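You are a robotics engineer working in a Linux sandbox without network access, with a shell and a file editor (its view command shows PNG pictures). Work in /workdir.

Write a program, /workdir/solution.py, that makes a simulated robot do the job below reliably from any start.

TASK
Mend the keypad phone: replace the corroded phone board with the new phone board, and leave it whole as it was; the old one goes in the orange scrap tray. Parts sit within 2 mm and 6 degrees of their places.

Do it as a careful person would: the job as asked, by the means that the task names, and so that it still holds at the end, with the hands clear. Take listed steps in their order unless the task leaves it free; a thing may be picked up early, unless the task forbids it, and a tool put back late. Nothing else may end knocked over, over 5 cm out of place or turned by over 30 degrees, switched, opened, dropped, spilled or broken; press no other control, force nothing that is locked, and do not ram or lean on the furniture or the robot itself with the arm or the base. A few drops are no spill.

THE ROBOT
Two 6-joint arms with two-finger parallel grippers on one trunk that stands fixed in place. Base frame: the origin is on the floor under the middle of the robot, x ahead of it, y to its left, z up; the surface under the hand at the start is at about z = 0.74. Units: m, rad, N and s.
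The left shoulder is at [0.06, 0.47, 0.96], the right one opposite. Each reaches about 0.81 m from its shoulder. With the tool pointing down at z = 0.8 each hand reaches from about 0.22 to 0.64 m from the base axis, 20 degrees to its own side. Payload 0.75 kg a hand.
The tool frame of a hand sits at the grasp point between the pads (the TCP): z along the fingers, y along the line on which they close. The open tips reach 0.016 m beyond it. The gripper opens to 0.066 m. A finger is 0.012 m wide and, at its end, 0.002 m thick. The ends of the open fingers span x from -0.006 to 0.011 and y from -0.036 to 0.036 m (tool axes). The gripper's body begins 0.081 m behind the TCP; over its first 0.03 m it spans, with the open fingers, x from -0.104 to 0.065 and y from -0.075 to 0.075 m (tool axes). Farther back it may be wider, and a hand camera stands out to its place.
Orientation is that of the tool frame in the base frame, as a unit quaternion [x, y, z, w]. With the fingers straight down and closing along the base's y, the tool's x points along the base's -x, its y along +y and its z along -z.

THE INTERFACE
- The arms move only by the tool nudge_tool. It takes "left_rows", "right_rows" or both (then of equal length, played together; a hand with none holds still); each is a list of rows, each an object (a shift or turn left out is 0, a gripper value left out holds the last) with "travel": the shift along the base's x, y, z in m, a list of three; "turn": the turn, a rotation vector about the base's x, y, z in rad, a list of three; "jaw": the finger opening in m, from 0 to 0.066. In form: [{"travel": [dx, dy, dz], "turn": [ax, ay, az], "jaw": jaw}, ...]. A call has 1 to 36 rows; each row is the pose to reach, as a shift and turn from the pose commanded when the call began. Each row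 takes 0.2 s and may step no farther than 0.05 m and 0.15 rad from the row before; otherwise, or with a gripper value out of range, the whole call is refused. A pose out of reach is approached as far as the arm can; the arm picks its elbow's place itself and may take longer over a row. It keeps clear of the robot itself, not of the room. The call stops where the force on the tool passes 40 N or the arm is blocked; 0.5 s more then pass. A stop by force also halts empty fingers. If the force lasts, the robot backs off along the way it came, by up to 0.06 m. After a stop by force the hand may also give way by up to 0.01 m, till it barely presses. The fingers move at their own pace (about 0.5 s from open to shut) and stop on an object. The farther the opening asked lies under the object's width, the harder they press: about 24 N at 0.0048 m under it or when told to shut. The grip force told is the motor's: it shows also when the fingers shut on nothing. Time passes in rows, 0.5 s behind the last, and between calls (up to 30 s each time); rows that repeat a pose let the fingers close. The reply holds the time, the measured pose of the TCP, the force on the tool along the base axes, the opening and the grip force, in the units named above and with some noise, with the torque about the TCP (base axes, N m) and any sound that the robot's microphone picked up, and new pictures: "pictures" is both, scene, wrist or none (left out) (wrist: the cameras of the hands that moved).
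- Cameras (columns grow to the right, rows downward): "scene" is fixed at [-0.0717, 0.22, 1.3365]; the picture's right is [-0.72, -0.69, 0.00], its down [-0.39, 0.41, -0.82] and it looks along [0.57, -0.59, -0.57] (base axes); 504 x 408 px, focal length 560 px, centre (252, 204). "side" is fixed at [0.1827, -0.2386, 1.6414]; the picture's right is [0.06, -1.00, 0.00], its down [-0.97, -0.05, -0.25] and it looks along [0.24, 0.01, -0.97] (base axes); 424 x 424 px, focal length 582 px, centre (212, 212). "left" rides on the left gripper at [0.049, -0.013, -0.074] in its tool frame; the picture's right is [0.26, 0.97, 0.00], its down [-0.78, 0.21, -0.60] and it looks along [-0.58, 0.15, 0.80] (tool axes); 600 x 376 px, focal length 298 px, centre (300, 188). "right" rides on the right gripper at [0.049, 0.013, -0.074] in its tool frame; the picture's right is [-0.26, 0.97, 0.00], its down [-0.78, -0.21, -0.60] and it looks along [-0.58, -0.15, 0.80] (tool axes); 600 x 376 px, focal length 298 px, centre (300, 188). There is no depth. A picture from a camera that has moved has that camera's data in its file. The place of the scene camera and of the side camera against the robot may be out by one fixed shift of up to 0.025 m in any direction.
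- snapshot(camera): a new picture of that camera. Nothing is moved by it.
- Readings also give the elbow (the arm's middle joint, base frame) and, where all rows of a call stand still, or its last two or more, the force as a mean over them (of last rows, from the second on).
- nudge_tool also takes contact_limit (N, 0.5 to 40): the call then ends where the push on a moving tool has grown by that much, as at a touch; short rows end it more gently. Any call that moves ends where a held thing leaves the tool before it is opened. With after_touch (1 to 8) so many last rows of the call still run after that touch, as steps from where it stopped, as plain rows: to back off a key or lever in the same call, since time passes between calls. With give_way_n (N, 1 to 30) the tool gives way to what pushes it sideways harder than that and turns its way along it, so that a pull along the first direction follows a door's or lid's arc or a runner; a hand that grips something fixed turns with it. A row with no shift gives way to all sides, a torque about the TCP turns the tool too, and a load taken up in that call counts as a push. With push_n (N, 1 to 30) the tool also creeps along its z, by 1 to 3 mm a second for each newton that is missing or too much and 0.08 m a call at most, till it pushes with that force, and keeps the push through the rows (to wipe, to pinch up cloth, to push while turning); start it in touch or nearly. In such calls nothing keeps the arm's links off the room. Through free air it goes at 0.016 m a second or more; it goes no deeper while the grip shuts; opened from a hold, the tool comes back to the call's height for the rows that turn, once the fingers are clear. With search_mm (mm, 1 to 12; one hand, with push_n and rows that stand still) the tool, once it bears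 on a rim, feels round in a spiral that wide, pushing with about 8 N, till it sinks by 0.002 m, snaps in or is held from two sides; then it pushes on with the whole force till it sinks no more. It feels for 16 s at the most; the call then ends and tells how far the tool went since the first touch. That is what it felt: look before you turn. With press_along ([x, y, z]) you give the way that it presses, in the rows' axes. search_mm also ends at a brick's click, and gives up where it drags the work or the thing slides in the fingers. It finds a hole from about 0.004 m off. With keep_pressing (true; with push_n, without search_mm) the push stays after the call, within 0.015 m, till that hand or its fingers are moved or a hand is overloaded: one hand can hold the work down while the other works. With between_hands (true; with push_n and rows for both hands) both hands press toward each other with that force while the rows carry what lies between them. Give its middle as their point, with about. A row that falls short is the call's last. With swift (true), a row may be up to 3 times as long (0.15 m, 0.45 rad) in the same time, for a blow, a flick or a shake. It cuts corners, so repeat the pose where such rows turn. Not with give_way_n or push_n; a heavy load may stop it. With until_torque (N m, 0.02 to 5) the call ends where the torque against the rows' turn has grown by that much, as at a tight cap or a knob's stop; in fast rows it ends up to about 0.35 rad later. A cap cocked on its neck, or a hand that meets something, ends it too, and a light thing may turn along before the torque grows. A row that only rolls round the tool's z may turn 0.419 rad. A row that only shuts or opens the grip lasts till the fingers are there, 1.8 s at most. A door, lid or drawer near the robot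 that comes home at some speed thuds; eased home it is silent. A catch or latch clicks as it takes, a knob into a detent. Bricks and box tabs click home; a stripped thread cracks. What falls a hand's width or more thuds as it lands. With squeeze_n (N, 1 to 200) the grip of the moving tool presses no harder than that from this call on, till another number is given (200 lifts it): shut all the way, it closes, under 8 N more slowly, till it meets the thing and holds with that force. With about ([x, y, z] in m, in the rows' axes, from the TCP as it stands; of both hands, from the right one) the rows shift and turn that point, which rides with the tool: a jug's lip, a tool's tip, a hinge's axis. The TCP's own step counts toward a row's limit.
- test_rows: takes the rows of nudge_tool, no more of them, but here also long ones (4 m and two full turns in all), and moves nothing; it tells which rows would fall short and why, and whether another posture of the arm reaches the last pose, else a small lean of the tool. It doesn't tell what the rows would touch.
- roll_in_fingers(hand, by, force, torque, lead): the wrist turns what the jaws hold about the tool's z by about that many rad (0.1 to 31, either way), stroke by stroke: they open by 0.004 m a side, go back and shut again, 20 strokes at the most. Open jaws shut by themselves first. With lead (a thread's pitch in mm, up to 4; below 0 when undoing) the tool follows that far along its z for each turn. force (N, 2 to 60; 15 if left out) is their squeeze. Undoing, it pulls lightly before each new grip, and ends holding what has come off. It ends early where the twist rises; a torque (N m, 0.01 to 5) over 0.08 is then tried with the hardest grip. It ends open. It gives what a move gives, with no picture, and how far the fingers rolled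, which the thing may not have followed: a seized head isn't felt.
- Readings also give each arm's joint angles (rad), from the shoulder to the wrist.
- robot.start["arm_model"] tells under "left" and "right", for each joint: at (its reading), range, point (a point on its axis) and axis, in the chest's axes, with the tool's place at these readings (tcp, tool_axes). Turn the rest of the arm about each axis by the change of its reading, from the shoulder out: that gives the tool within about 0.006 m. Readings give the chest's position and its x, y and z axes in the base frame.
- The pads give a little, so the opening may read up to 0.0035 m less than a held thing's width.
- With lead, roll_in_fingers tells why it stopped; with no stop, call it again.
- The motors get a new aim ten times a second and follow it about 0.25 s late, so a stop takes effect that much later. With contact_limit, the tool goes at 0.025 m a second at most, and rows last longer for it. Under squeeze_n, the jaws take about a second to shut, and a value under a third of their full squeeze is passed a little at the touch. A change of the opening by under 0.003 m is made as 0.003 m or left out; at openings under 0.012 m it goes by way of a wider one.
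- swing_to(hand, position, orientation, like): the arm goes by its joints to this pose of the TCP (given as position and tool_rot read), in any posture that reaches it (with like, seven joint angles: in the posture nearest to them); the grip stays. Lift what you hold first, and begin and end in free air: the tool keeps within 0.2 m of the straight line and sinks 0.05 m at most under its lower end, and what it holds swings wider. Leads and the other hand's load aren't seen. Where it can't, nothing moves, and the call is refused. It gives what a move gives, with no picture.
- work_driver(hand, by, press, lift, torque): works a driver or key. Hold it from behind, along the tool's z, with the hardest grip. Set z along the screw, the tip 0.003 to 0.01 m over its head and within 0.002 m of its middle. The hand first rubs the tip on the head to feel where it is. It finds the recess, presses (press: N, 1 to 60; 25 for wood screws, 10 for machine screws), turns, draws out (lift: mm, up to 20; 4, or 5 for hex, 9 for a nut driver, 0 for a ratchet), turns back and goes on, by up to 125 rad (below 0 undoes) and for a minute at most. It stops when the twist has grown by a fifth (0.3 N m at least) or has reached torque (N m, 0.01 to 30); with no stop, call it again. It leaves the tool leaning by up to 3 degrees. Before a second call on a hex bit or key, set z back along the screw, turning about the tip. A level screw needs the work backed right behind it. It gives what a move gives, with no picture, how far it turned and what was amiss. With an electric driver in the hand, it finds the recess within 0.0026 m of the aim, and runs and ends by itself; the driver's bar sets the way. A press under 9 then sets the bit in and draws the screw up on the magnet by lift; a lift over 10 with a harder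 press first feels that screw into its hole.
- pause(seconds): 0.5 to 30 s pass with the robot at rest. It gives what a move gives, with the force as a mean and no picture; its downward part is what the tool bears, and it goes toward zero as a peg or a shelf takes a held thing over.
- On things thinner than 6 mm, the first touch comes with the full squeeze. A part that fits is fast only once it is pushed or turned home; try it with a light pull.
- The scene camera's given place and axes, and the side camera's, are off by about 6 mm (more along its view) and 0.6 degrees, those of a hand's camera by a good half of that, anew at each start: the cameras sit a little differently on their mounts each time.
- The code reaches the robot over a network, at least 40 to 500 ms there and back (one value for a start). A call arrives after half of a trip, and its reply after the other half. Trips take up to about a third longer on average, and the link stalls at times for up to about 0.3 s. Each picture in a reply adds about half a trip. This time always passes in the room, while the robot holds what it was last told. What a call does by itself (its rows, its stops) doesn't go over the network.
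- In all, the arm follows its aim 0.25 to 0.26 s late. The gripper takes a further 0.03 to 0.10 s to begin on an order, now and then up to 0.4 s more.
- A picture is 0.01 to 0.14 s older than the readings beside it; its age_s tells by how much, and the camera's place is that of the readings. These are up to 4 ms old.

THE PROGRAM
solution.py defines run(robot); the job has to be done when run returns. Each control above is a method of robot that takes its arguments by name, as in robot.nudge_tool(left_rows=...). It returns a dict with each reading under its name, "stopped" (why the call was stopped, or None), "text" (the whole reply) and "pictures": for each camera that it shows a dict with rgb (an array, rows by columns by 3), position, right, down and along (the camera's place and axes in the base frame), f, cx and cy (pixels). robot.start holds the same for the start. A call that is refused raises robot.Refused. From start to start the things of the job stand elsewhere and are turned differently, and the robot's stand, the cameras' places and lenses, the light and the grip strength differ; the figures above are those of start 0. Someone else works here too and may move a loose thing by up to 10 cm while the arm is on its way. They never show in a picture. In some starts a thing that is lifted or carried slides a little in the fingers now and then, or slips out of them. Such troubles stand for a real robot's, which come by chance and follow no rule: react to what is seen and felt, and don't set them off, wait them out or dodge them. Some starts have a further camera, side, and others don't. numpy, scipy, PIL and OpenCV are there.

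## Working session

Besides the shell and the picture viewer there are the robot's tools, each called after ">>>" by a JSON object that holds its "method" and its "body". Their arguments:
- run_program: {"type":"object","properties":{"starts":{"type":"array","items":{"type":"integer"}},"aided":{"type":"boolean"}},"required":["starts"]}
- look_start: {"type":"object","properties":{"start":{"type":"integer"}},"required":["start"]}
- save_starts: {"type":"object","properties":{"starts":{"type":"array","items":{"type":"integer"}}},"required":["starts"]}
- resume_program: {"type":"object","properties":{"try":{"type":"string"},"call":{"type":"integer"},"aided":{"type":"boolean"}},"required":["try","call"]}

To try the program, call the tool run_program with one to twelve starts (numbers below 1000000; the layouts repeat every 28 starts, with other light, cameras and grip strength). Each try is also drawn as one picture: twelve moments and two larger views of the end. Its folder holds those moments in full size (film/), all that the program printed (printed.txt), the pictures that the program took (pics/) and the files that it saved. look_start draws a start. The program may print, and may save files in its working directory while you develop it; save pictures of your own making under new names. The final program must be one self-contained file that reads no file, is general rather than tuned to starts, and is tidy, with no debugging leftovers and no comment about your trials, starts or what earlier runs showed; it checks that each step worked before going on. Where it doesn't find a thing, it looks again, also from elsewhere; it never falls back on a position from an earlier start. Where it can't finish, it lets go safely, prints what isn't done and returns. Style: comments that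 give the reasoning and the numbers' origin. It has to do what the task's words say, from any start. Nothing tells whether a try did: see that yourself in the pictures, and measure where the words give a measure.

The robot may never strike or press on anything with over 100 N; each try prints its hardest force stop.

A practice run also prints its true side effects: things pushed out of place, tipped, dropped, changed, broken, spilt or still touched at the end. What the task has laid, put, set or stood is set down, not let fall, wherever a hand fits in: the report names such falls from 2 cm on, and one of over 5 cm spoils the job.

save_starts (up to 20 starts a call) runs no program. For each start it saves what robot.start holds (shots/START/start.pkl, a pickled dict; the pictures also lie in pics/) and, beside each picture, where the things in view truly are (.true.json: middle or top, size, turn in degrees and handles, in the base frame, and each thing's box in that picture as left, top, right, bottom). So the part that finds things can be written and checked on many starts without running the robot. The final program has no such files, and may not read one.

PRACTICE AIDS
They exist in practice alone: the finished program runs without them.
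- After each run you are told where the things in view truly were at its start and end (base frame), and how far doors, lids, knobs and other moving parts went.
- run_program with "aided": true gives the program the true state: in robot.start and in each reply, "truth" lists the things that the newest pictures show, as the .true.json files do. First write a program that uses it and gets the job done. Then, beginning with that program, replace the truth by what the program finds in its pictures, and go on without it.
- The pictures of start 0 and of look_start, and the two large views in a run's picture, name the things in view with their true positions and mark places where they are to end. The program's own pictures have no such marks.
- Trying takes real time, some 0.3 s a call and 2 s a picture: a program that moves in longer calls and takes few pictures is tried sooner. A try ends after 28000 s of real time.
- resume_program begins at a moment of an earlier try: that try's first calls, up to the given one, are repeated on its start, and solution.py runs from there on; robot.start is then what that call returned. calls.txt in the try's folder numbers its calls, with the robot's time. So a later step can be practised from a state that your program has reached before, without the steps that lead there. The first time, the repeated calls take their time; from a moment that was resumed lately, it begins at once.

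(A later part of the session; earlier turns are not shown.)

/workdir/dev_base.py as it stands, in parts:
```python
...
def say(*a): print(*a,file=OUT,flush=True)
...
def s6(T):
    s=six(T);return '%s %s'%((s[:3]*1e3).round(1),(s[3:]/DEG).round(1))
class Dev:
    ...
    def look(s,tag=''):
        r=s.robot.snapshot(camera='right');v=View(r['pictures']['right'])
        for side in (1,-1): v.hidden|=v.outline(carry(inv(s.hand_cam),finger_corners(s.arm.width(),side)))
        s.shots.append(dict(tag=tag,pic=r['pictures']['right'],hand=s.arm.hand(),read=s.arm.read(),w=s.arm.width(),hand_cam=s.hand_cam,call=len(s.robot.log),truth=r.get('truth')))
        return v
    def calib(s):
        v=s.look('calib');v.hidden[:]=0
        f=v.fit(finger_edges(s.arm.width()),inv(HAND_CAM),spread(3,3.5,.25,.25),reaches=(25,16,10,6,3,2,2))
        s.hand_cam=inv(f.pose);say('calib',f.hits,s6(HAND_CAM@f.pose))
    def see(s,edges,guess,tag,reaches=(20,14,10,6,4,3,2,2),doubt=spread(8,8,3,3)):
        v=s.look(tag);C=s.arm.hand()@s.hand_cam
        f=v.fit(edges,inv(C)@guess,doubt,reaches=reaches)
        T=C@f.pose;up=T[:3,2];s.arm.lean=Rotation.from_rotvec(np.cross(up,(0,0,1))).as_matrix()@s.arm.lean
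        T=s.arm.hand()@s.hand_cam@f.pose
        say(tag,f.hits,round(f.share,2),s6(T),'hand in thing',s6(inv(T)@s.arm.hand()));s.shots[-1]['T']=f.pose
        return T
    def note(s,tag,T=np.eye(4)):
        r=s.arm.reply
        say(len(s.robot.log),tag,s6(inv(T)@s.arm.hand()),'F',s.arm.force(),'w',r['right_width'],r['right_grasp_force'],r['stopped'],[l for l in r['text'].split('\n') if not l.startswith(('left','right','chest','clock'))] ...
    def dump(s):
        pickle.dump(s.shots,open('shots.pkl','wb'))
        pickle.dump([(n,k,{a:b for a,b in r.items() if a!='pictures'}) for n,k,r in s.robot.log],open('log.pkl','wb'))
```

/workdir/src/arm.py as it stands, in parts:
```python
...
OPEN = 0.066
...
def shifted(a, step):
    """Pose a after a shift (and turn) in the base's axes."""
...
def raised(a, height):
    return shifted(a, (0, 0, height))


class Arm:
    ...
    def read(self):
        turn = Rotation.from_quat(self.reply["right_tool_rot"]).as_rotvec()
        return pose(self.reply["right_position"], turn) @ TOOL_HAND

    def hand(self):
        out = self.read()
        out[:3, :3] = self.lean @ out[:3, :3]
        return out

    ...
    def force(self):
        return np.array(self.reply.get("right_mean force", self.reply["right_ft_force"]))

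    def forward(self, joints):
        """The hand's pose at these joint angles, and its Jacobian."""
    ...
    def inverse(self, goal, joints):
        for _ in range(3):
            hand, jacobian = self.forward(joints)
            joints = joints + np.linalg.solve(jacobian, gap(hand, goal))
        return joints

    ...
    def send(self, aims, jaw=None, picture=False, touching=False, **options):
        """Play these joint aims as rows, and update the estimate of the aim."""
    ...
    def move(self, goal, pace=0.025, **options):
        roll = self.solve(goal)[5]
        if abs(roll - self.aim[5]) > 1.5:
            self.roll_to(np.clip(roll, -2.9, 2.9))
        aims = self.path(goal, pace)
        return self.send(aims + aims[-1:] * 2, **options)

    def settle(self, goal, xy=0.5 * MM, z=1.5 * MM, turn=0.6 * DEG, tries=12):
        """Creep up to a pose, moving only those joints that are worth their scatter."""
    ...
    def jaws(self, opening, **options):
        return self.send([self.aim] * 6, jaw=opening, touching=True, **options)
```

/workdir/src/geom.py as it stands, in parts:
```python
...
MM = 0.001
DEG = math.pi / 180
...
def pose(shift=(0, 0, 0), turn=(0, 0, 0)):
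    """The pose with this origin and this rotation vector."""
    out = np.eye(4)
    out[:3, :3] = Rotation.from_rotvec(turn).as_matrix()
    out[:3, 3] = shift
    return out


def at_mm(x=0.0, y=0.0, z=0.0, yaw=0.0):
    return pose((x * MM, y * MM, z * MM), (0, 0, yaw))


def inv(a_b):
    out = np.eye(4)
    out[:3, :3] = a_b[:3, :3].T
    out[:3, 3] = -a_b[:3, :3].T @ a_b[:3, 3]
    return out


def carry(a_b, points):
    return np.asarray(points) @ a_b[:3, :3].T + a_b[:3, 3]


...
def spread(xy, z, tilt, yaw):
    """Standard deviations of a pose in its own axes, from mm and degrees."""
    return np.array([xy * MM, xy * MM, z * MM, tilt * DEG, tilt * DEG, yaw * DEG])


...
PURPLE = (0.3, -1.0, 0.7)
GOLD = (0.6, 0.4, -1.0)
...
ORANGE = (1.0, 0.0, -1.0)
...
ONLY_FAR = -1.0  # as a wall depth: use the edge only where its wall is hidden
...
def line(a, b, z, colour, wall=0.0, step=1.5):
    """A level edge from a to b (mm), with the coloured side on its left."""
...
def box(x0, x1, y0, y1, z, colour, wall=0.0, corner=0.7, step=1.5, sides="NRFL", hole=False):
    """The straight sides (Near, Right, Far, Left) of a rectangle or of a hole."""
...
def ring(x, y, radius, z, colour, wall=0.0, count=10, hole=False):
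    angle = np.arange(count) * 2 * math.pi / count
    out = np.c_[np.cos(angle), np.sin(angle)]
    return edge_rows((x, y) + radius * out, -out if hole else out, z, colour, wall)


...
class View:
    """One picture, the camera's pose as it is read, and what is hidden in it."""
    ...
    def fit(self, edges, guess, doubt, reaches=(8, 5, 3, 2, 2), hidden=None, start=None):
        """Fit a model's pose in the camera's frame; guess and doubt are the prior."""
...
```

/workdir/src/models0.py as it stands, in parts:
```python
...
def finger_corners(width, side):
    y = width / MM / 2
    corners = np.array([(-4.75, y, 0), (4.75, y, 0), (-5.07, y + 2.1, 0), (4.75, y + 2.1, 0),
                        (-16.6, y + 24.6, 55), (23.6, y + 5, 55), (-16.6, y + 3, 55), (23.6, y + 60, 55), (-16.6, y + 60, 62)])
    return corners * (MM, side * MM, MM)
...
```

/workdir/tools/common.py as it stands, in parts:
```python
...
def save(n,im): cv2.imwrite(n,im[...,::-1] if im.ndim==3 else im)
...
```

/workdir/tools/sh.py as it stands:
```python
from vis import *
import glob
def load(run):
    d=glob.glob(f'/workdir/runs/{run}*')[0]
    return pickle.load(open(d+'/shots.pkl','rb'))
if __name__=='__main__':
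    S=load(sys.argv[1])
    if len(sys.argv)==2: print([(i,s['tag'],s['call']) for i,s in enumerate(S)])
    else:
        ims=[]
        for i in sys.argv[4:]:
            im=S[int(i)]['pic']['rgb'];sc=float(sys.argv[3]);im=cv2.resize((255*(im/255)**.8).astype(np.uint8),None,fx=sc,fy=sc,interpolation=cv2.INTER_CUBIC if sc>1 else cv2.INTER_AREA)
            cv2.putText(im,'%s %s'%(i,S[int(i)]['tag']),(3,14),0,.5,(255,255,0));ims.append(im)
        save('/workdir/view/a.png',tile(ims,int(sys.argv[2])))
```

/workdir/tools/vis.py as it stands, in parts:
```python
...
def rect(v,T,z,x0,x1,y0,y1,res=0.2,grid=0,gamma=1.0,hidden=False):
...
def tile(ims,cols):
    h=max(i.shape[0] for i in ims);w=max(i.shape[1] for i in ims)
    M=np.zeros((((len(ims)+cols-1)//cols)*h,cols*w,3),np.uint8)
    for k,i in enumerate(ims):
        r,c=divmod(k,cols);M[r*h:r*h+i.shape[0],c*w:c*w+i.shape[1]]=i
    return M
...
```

View /workdir/view/a.png

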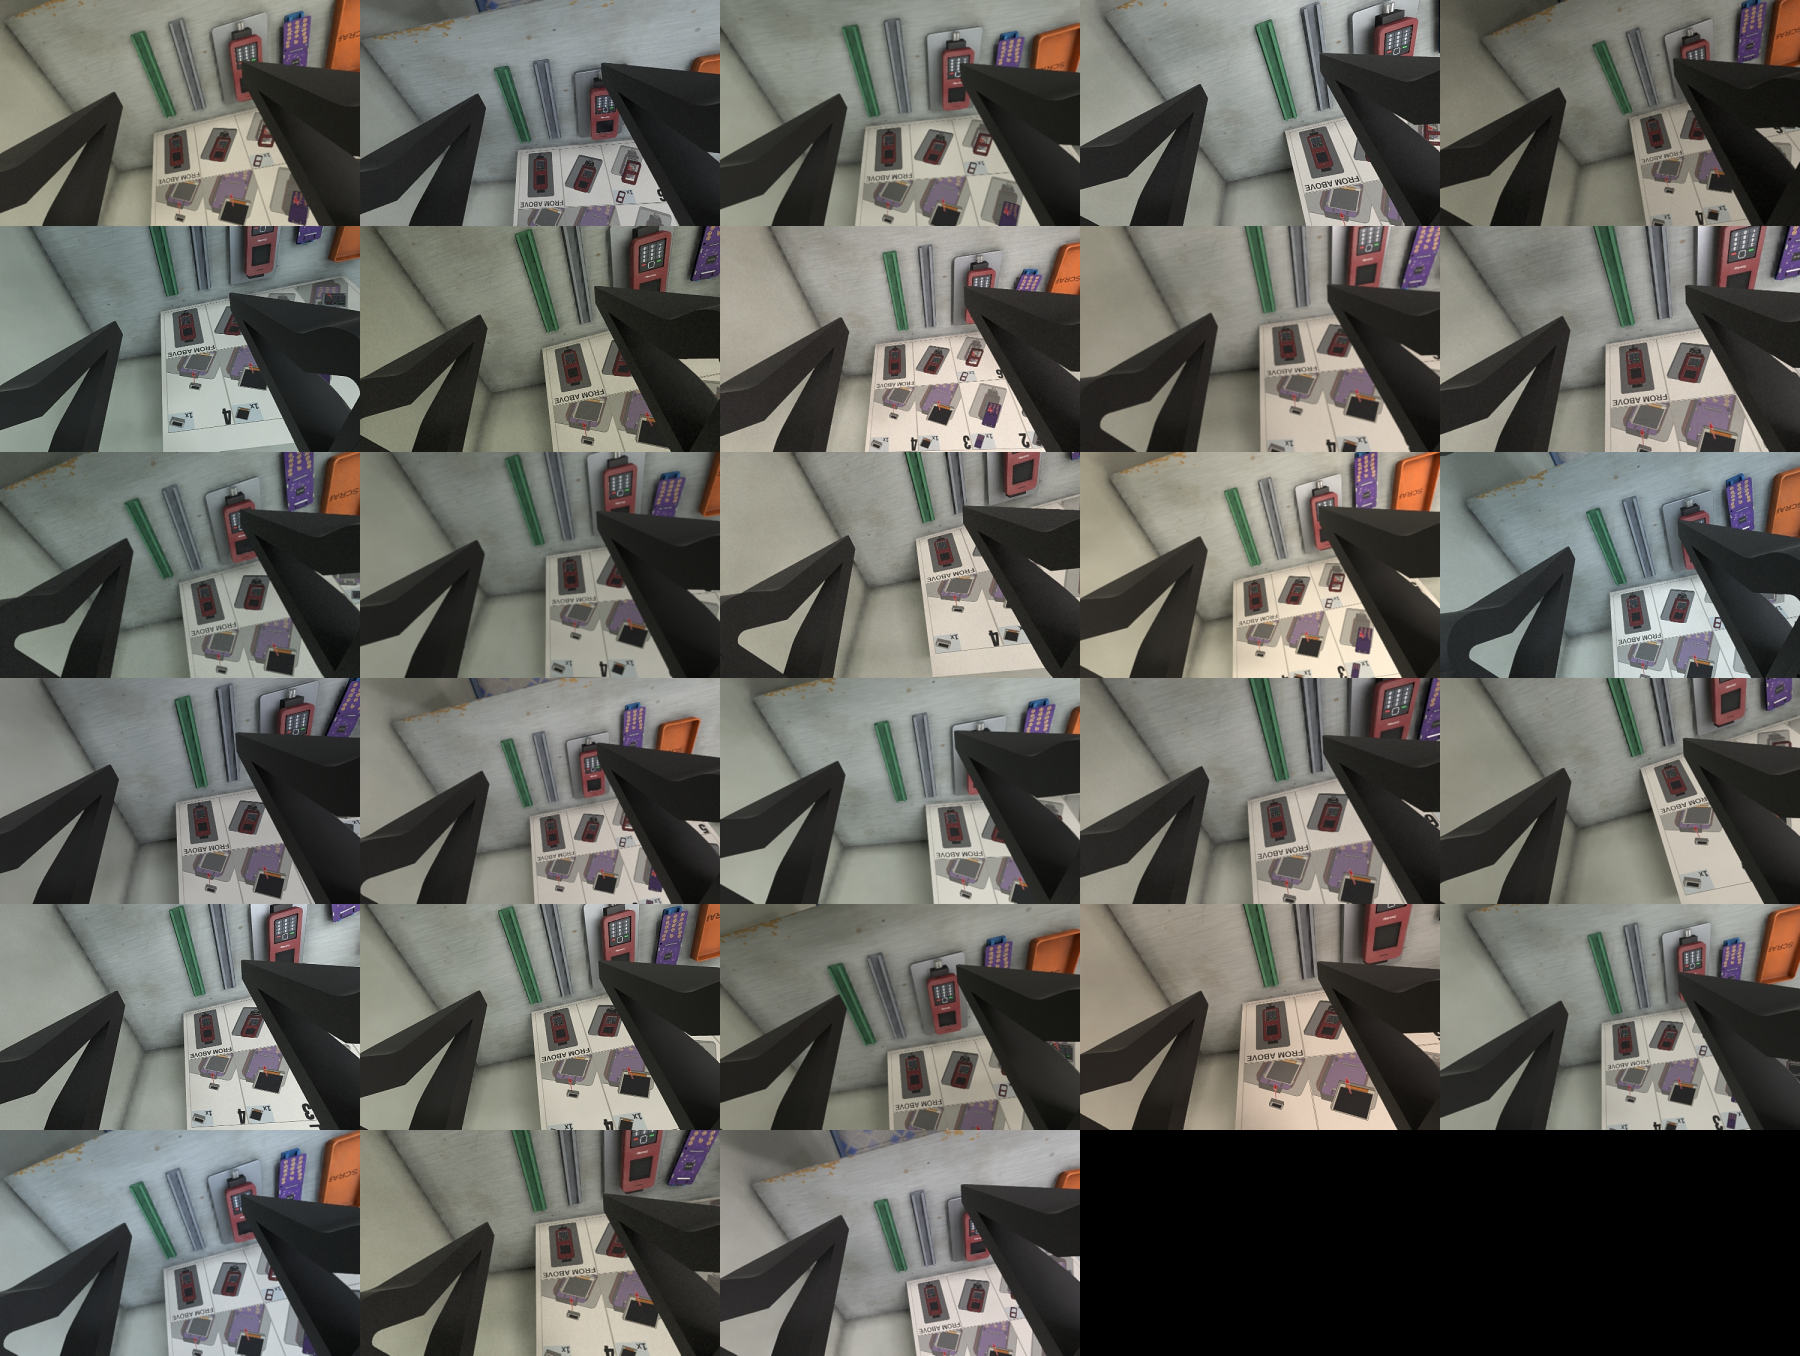

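```bash
cd /workdir && cat >> src/models0.py <<'E'
NOT_PURPLE = tuple(-c for c in PURPLE)
def board_edges():
    top = 39.0
    outline = np.vstack([box(-53.86, 56.06, -21.5, 21.5, top, PURPLE, 1.45, corner=5, step=2, sides="NRL"),
                         line((56.06, -17), (56.06, -8), top, PURPLE, 1.45),
                         line((56.06, 8), (56.06, 17), top, PURPLE, 1.45)])
    x = outline[:, 0] / MM
    edges = [outline[(abs(x - 5.4) > 4.5) & (abs(x - 40.7) > 4.5)]]
    for x0, x1 in ((2.27, 8.52), (37.6, 43.78)):
        edges += [box(x0, x1, 19.43, 21.5, 39.9, NOT_PURPLE, 0.9, corner=0.5, step=1, sides="NRF"),
                  box(x0, x1, -21.5, -19.43, 39.9, NOT_PURPLE, 0.9, corner=0.5, step=1, sides="NLF")]
    for x0, x1 in ((-0.88, 0.81), (43.46, 45.75)):
        edges.append(box(x0, x1, -10.93, 10.93, 40.44, NOT_PURPLE, 1.44, corner=0.4))
    return np.vstack(edges)
BOARD = board_edges()
PADS = ([(-48.7 + 7.64 * k, y) for k in range(4) for y in (-12.42, 0, 12.42)]
        + [(x, y) for x in (-18.4, -11.94) for y in (-14.45, 14.45)] + [(-15.19, 0)])
NEW_BOARD = np.vstack([BOARD] + [ring(x, y, 3.06, 39.0, GOLD, count=8) for x, y in PADS])
TRAY = box(-75, 75, -37.5, 37.5, 22, ORANGE, ONLY_FAR, corner=12, step=4)
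E
cat > dev_x4.py <<'E'
def run(robot):
    if 'arm_model' not in robot.start: robot.start['arm_model']=pickle.load(open('/workdir/shots/0/start.pkl','rb'))['arm_model']
    d=Dev(robot);a=d.arm
    E=lambda a,b,c:pose((0,0,0),Rotation.from_euler('xyz',[a,b,c],degrees=True).as_rotvec())
    F=E(0,0,180)
    def fine(model,T,tag,doubt=spread(3,1,.2,3)):
        v=d.look(tag);C=a.hand()@d.hand_cam
        f=v.fit(model,inv(C)@T,doubt,reaches=(6,4,3,2,2));N=C@f.pose
        say(tag,f.hits,round(f.share,2),s6(inv(T)@N),'hand in thing',s6(inv(N)@a.hand()@F));d.shots[-1]['T']=f.pose
        return N
    def tour(ps,tag):
        a.jaws(OPEN)
        for p,R in ps:
            a.move(raised(a.hand(),.012));a.move(P@at_mm(*p)@R);d.look(tag)
    try:
        a.move(pose((0.35,-0.33,0.88)));d.calib()
        a.move(pose((0.38,-0.28,0.88))@F)
        a.move(pose((0.46,-0.245,0.83))@F);a.move(pose((0.46,-0.245,0.82))@F)
        a.lean=Rotation.from_rotvec(np.array([-.8,1.3,0])*DEG).as_matrix()
        P=d.see(BOARD,pose((0.4435,-0.2415,0.7405),(0,0,.04)),'phone')
        a.move(P@at_mm(0,0,60)@F);P=d.see(BOARD,P,'phone',reaches=(10,8,6,4,3,2,2))
        x,z,w=-4,36.8,43
        a.move(P@at_mm(x,0,52)@F,jaw=(w+7)*MM);P=d.see(BOARD,P,'phone',reaches=(8,6,4,3,2,2))
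        a.settle(P@at_mm(x,0,45)@F);T=fine(BOARD,P,'board')
        a.move(T@at_mm(x,0,z+1.5)@F,pace=.003);a.settle(T@at_mm(x,0,z)@F,z=.0005,xy=.0008);d.note('down',T);T=fine(BOARD,T,'board')
        a.jaws(0,squeeze_n=15);d.note('grip',T);T=fine(BOARD,T,'board grip')
        H=inv(a.hand())@T
        for k in range(4):
            a.move(raised(a.hand(),.004),pace=.0015);d.note('lift',T);fine(BOARD,a.hand()@H,'board lift',spread(3,3,3,3))
        a.move(raised(a.hand(),.015))
        G=P@at_mm(0,195,0,-.04)@at_mm(x,0,4+z-36)@F
        a.move(shifted(a.hand(),(G[0,3]-a.hand()[0,3],G[1,3]-a.hand()[1,3],0)));d.look('over')
        a.move(raised(G,.03));d.look('over');a.settle(raised(G,.008));d.look('over')
        for k in range(12):
            T=a.forward(a.aim)[0];a.send([a.inverse(raised(T,-.002),a.aim)]*3,touching=True);d.note('lower',G)
            if a.force()[2]>3:break
        d.look('put');a.jaws((w+6)*MM);a.move(raised(a.hand(),.03),pace=.005);d.look('left');a.move(raised(a.hand(),.05));d.look('left')
        a.move(P@at_mm(0,0,80)@F)
        say('TOUR',len(d.robot.log))
        tour([((40,0,65),F),((0,0,50),F),((-10,0,45),F),((30,0,60),E(0,-20,0)@F),((-20,10,55),E(0,0,110)),((10,-15,45),E(-20,0,0)@E(0,0,90)),((-35,0,60),E(0,0,0)),((-15,0,45),E(0,0,0))],'shell')
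        a.move(P@at_mm(-20,0,80));say('END',len(d.robot.log))
    finally: d.dump()
E
cat src/geom.py src/arm.py src/models0.py dev_base.py dev_x4.py > solution.py; tail -3 runs/007_start0/calls.txt
```

```text
227 265.8 s nudge_tool
228 266.0 s snapshot
229 270.4 s nudge_tool
```

>>> {"method": "resume_program", "body": {"try": "007_start0", "call": 229}}

```text
start 0: the program ran to its end; ended at 374 s after 82 calls; force stops 0; side effects: none; picture: runs/010_start0/film.png
truly, at the start (base frame, m): new phone board middle [0.441, -0.15, 0.755], turned -89.0 degrees; small phone screen middle [0.467, -0.245, 0.782], turned -90.0 degrees; black keypad middle [0.418, -0.245, 0.783], turned -90.0 degrees; red front cover middle [0.445, -0.245, 0.78], turned -90.0 degrees; scrap top [0.445, -0.05, 0.744], turned -90.0 degrees; woofer middle [0.315, 0.105, 0.756], turned -90.0 degrees; woofer middle [0.405, 0.105, 0.756], turned -90.0 degrees; orange scrap tray middle [0.445, -0.05, 0.751], turned -90.0 degrees; tweeter middle [0.49, 0.105, 0.752], turned -90.0 degrees; blue board rest middle [0.44, -0.15, 0.746], turned -89.0 degrees; grey front panel middle [0.405, 0.197, 0.748], turned -90.0 degrees; grey parts rest middle [0.43, -0.35, 0.746], turned -90.0 degrees; phone holder middle [0.445, -0.245, 0.762], turned -90.0 degrees; green parts rest middle [0.43, -0.425, 0.746], turned -90.0 degrees; phone leaflet middle [0.625, -0.274, 0.887], turned -88.0 degrees; brown speaker cabinet middle [0.405, 0.3, 0.771], turned -90.0 degrees
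truly, at the end (base frame, m): new phone board middle [0.441, -0.15, 0.755], turned -89.0 degrees; small phone screen middle [0.463, -0.346, 0.754], turned -93.0 degrees; earpiece middle [0.408, -0.317, 0.742], turned -90.0 degrees; black keypad middle [0.401, -0.361, 0.756], turned -88.0 degrees; red front cover middle [0.438, -0.422, 0.758], turned -90.0 degrees; corroded phone board middle [0.442, -0.05, 0.747], turned -92.0 degrees; scrap top [0.445, -0.05, 0.744], turned -90.0 degrees; phone holder middle [0.445, -0.245, 0.762], turned -90.0 degrees; blue board rest middle [0.44, -0.15, 0.746], turned -89.0 degrees; grey parts rest middle [0.431, -0.352, 0.746], turned -90.0 degrees; phone leaflet middle [0.629, -0.273, 0.887], turned -89.0 degrees; green parts rest middle [0.43, -0.425, 0.746], turned -90.0 degrees; orange scrap tray middle [0.445, -0.05, 0.751], turned -90.0 degrees; woofer middle [0.315, 0.105, 0.756], turned -90.0 degrees; grey front panel middle [0.405, 0.197, 0.748], turned -90.0 degrees; brown speaker cabinet middle [0.405, 0.3, 0.771], turned -90.0 degrees
```

```bash
cd /workdir && cut -c1-200 runs/010_start0/out.txt; python3 tools/sh.py 010; python3 tools/sh.py 010 3 1 5 6 10 13 14 17 18 19 20 21 22 23 24
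```

```text
calib 96 [-2.3  0.1  7.1] [ 0.1  0.1 -0.2]
phone 172 0.87 [ 444.1 -242.7  741.9] [-0.  -0.   2.5] hand in thing [15.4 -4.5 78.3] [  3.7  -0.5 177.7]
phone 145 0.99 [ 443.6 -242.4  741.4] [ 0.  -0.   2.5] hand in thing [-0.1 -0.1 60. ] [  0.5   1.1 179.8]
phone 137 0.97 [ 443.7 -242.3  741.4] [-0.   0.   2.5] hand in thing [-4.9  0.2 52.4] [  0.2  -0.3 179.8]
board 140 0.97 [-0.1  0.1 -0.4] [-0.  -0.   0.1] hand in thing [-3.7 -0.4 45.4] [-0.  -0.1 -0. ]
18 down [-4.4 -0.  37.1] [   0.3    0.3 -179.8] F [ 0.8  0.8 -1.2] w 0.0503 0.1 None []
board 138 0.96 [-0.4  0.4  0.4] [-0.  0.  0.] hand in thing [-4.  -0.4 36.8] [ 0.2 -0.2  0.2]
20 grip [-4.1 -0.3 36.6] [   0.5    0.1 -179.7] F [1.34 1.18 0.26] w 0.0423 13.8 None []
board grip 118 0.94 [ 0.3 -0.4 -0. ] [-0.   0.   0.2] hand in thing [-4.4  0.1 36.6] [ 0.1 -0.4  0.1]
22 lift [-4.5  0.1 39.7] [ -0.2  -0.3 180. ] F [ 2.74  0.57 -2.31] w 0.0423 13.8 None []
board lift 115 0.93 [ 0.3 -0.1  0.3] [-0.2 -0.2 -0. ] hand in thing [-4.6  0.  36.3] [ 0.3 -0.1  0.1]
24 lift [-5.5 -0.6 42.9] [  0.3   0.2 179.9] F [ 1.58  0.84 -2.1 ] w 0.0423 14.0 None []
board lift 120 0.96 [ 0.3 -0.2  0.2] [-0.3 -0.3  0. ] hand in thing [-4.5  0.1 36.5] [ 0.3 -0.   0.1]
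26 lift [-5.7 -0.9 46.3] [  0.3   0.  179.8] F [ 1.52  0.96 -2.  ] w 0.0423 14.1 None []
board lift 111 0.89 [-0.  -0.2 -0.2] [-0.4 -0.1 -0.1] hand in thing [-4.3  0.1 36.8] [ 0.5 -0.3  0.2]
28 lift [-5.9 -1.1 50. ] [  0.3   0.  179.8] F [ 1.39  1.09 -1.85] w 0.0423 14.0 None []
board lift 115 0.92 [-0.  -0.2 -0.2] [-0.3 -0.1 -0.2] hand in thing [-4.3  0.1 36.8] [ 0.4 -0.3  0.3]
41 lower [-0.9 -0.9  9.2] [-0.5  0.2 -0.1] F [-2.15 -2.34  0.59] w 0.0423 13.8 None []
42 lower [-1.8 -1.7  9.2] [-0.6  0.4 -0.1] F [-1.65 -2.03  0.49] w 0.0423 13.9 None []
43 lower [-2.1 -1.6  7.3] [-0.6  0.4 -0.1] F [-1.97 -2.25  0.8 ] w 0.0423 14.0 None []
44 lower [-2.2 -1.9  5.5] [-0.6  0.4 -0.1] F [-1.88 -2.27  0.72] w 0.0423 14.0 None []
45 lower [-2.2 -1.7  3.8] [-0.6  0.4 -0.1] F [-1.98 -2.01  1.16] w 0.0423 14.2 None []
46 lower [-2.1 -1.6  1.1] [-0.6  0.4 -0.1] F [-1.81 -2.27  1.17] w 0.0423 14.1 None []
47 lower [-2.6 -1.9  0.2] [-0.6  0.4 -0.1] F [-1.71 -1.64  0.57] w 0.0423 13.8 None []
48 lower [-3.  -2.9 -0.3] [-0.8  0.6 -0.1] F [-0.25 -0.44  1.9 ] w 0.0423 13.6 None []
49 lower [-3.2 -2.9 -0.7] [-0.8  0.6 -0.1] F [-3.57 -3.8   5.  ] w 0.0423 13.9 None []
TOUR 56
END 82
[(0, 'calib', 2), (1, 'phone', 8), (2, 'phone', 10), (3, 'phone', 12), (4, 'board', 16), (5, 'board', 19), (6, 'board grip', 21), (7, 'board lift', 23), (8, 'board lift', 25), (9, 'board lift', 27), (10, 'board lift', 29), (11, 'over', 32), (12, 'over', 34), (13, 'over', 40), (14, 'put', 50), (15, 'left', 53), (16, 'left', 55), (17, 'shell', 60), (18, 'shell', 63), (19, 'shell', 66), (20, 'shell', 69), (21, 'shell', 72), (22, 'shell', 75), (23, 'shell', 78), (24, 'shell', 81)]
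```

View /workdir/view/a.png

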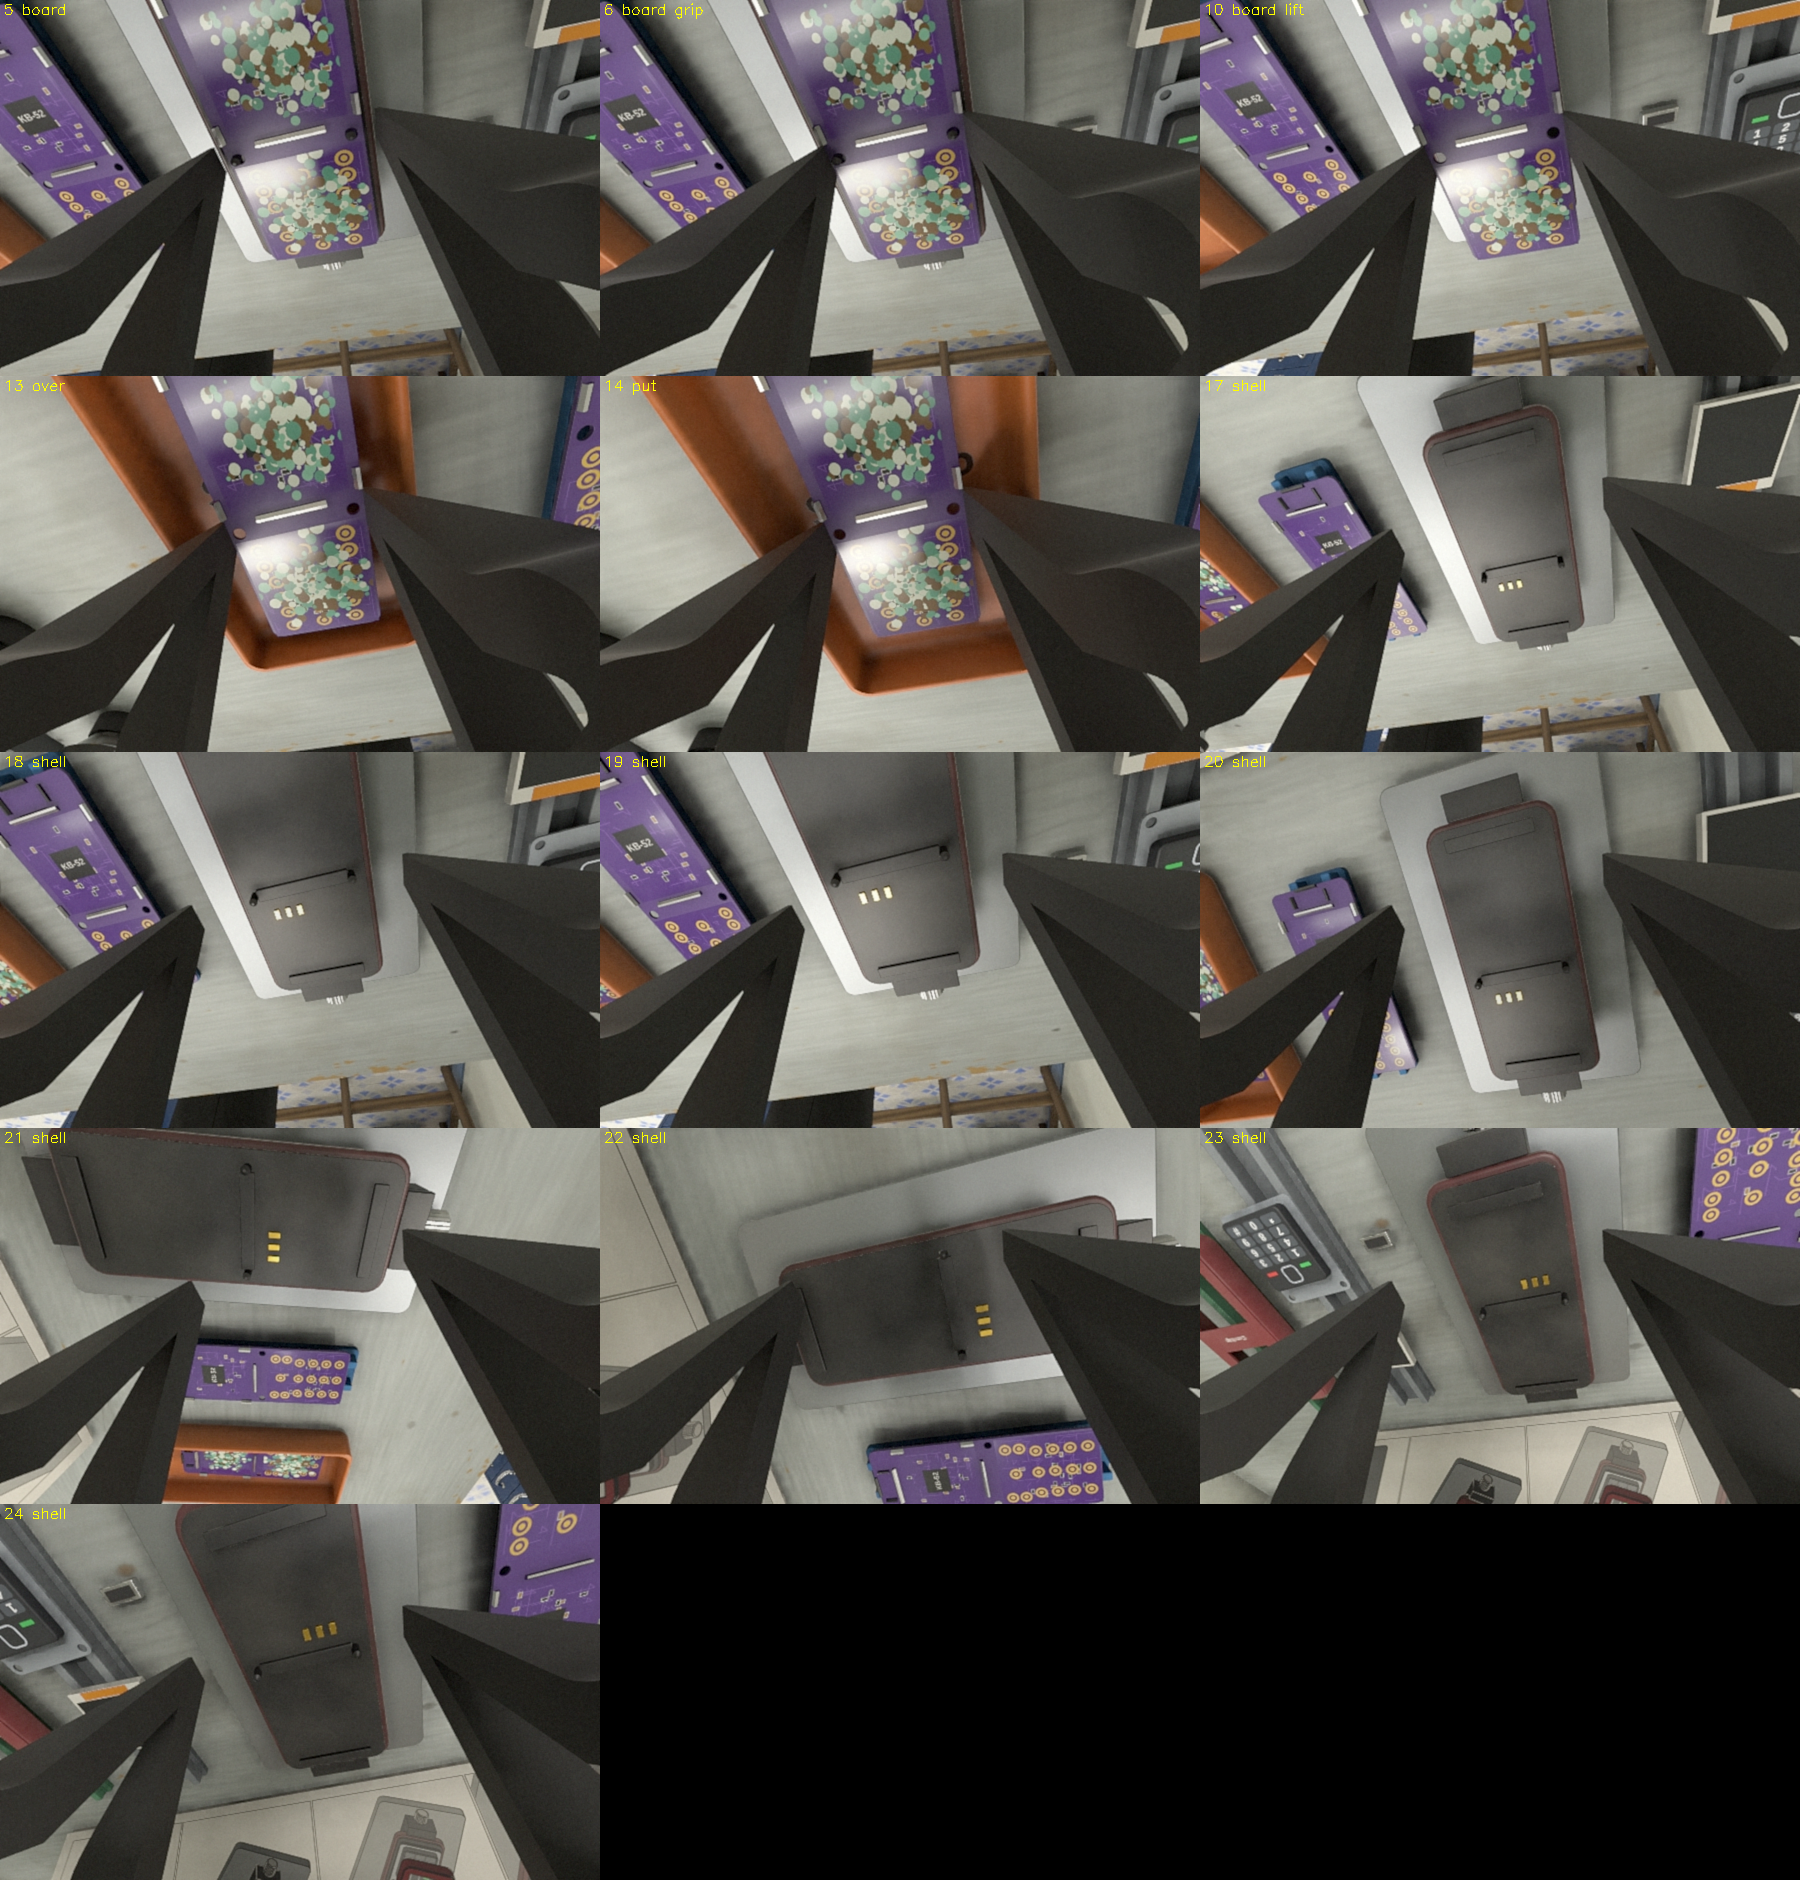

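```bash
cd /workdir
cat > tools/e17.py <<'E'
from sh import *
exec(open('src/models0.py').read())
S=load('010')
P=S[3]['hand']@S[3]['hand_cam']@S[3]['T']
def view(s):
    v=View(s['pic'])
    for side in (1,-1): v.hidden|=v.outline(carry(inv(s['hand_cam']),finger_corners(s['w'],side)))
    return v
if __name__=='__main__':
    ims=[]
    for i in (19,20,21,24):
        s=S[i];ims.append(rect(view(s),inv(s['hand']@s['hand_cam'])@P,34,-75,75,-33,33,res=0.145,grid=5,gamma=.55))
    save('view/a.png',tile(ims,4))
    ims=[]
    for i in (17,20,21,22):
        s=S[i];ims.append(rect(view(s),inv(s['hand']@s['hand_cam'])@P,5,-100,100,-58,58,res=0.25,grid=10,gamma=.8))
    save('view/b.png',tile(ims,4))
E
python3 tools/e17.py
```

```text
(no output)
```

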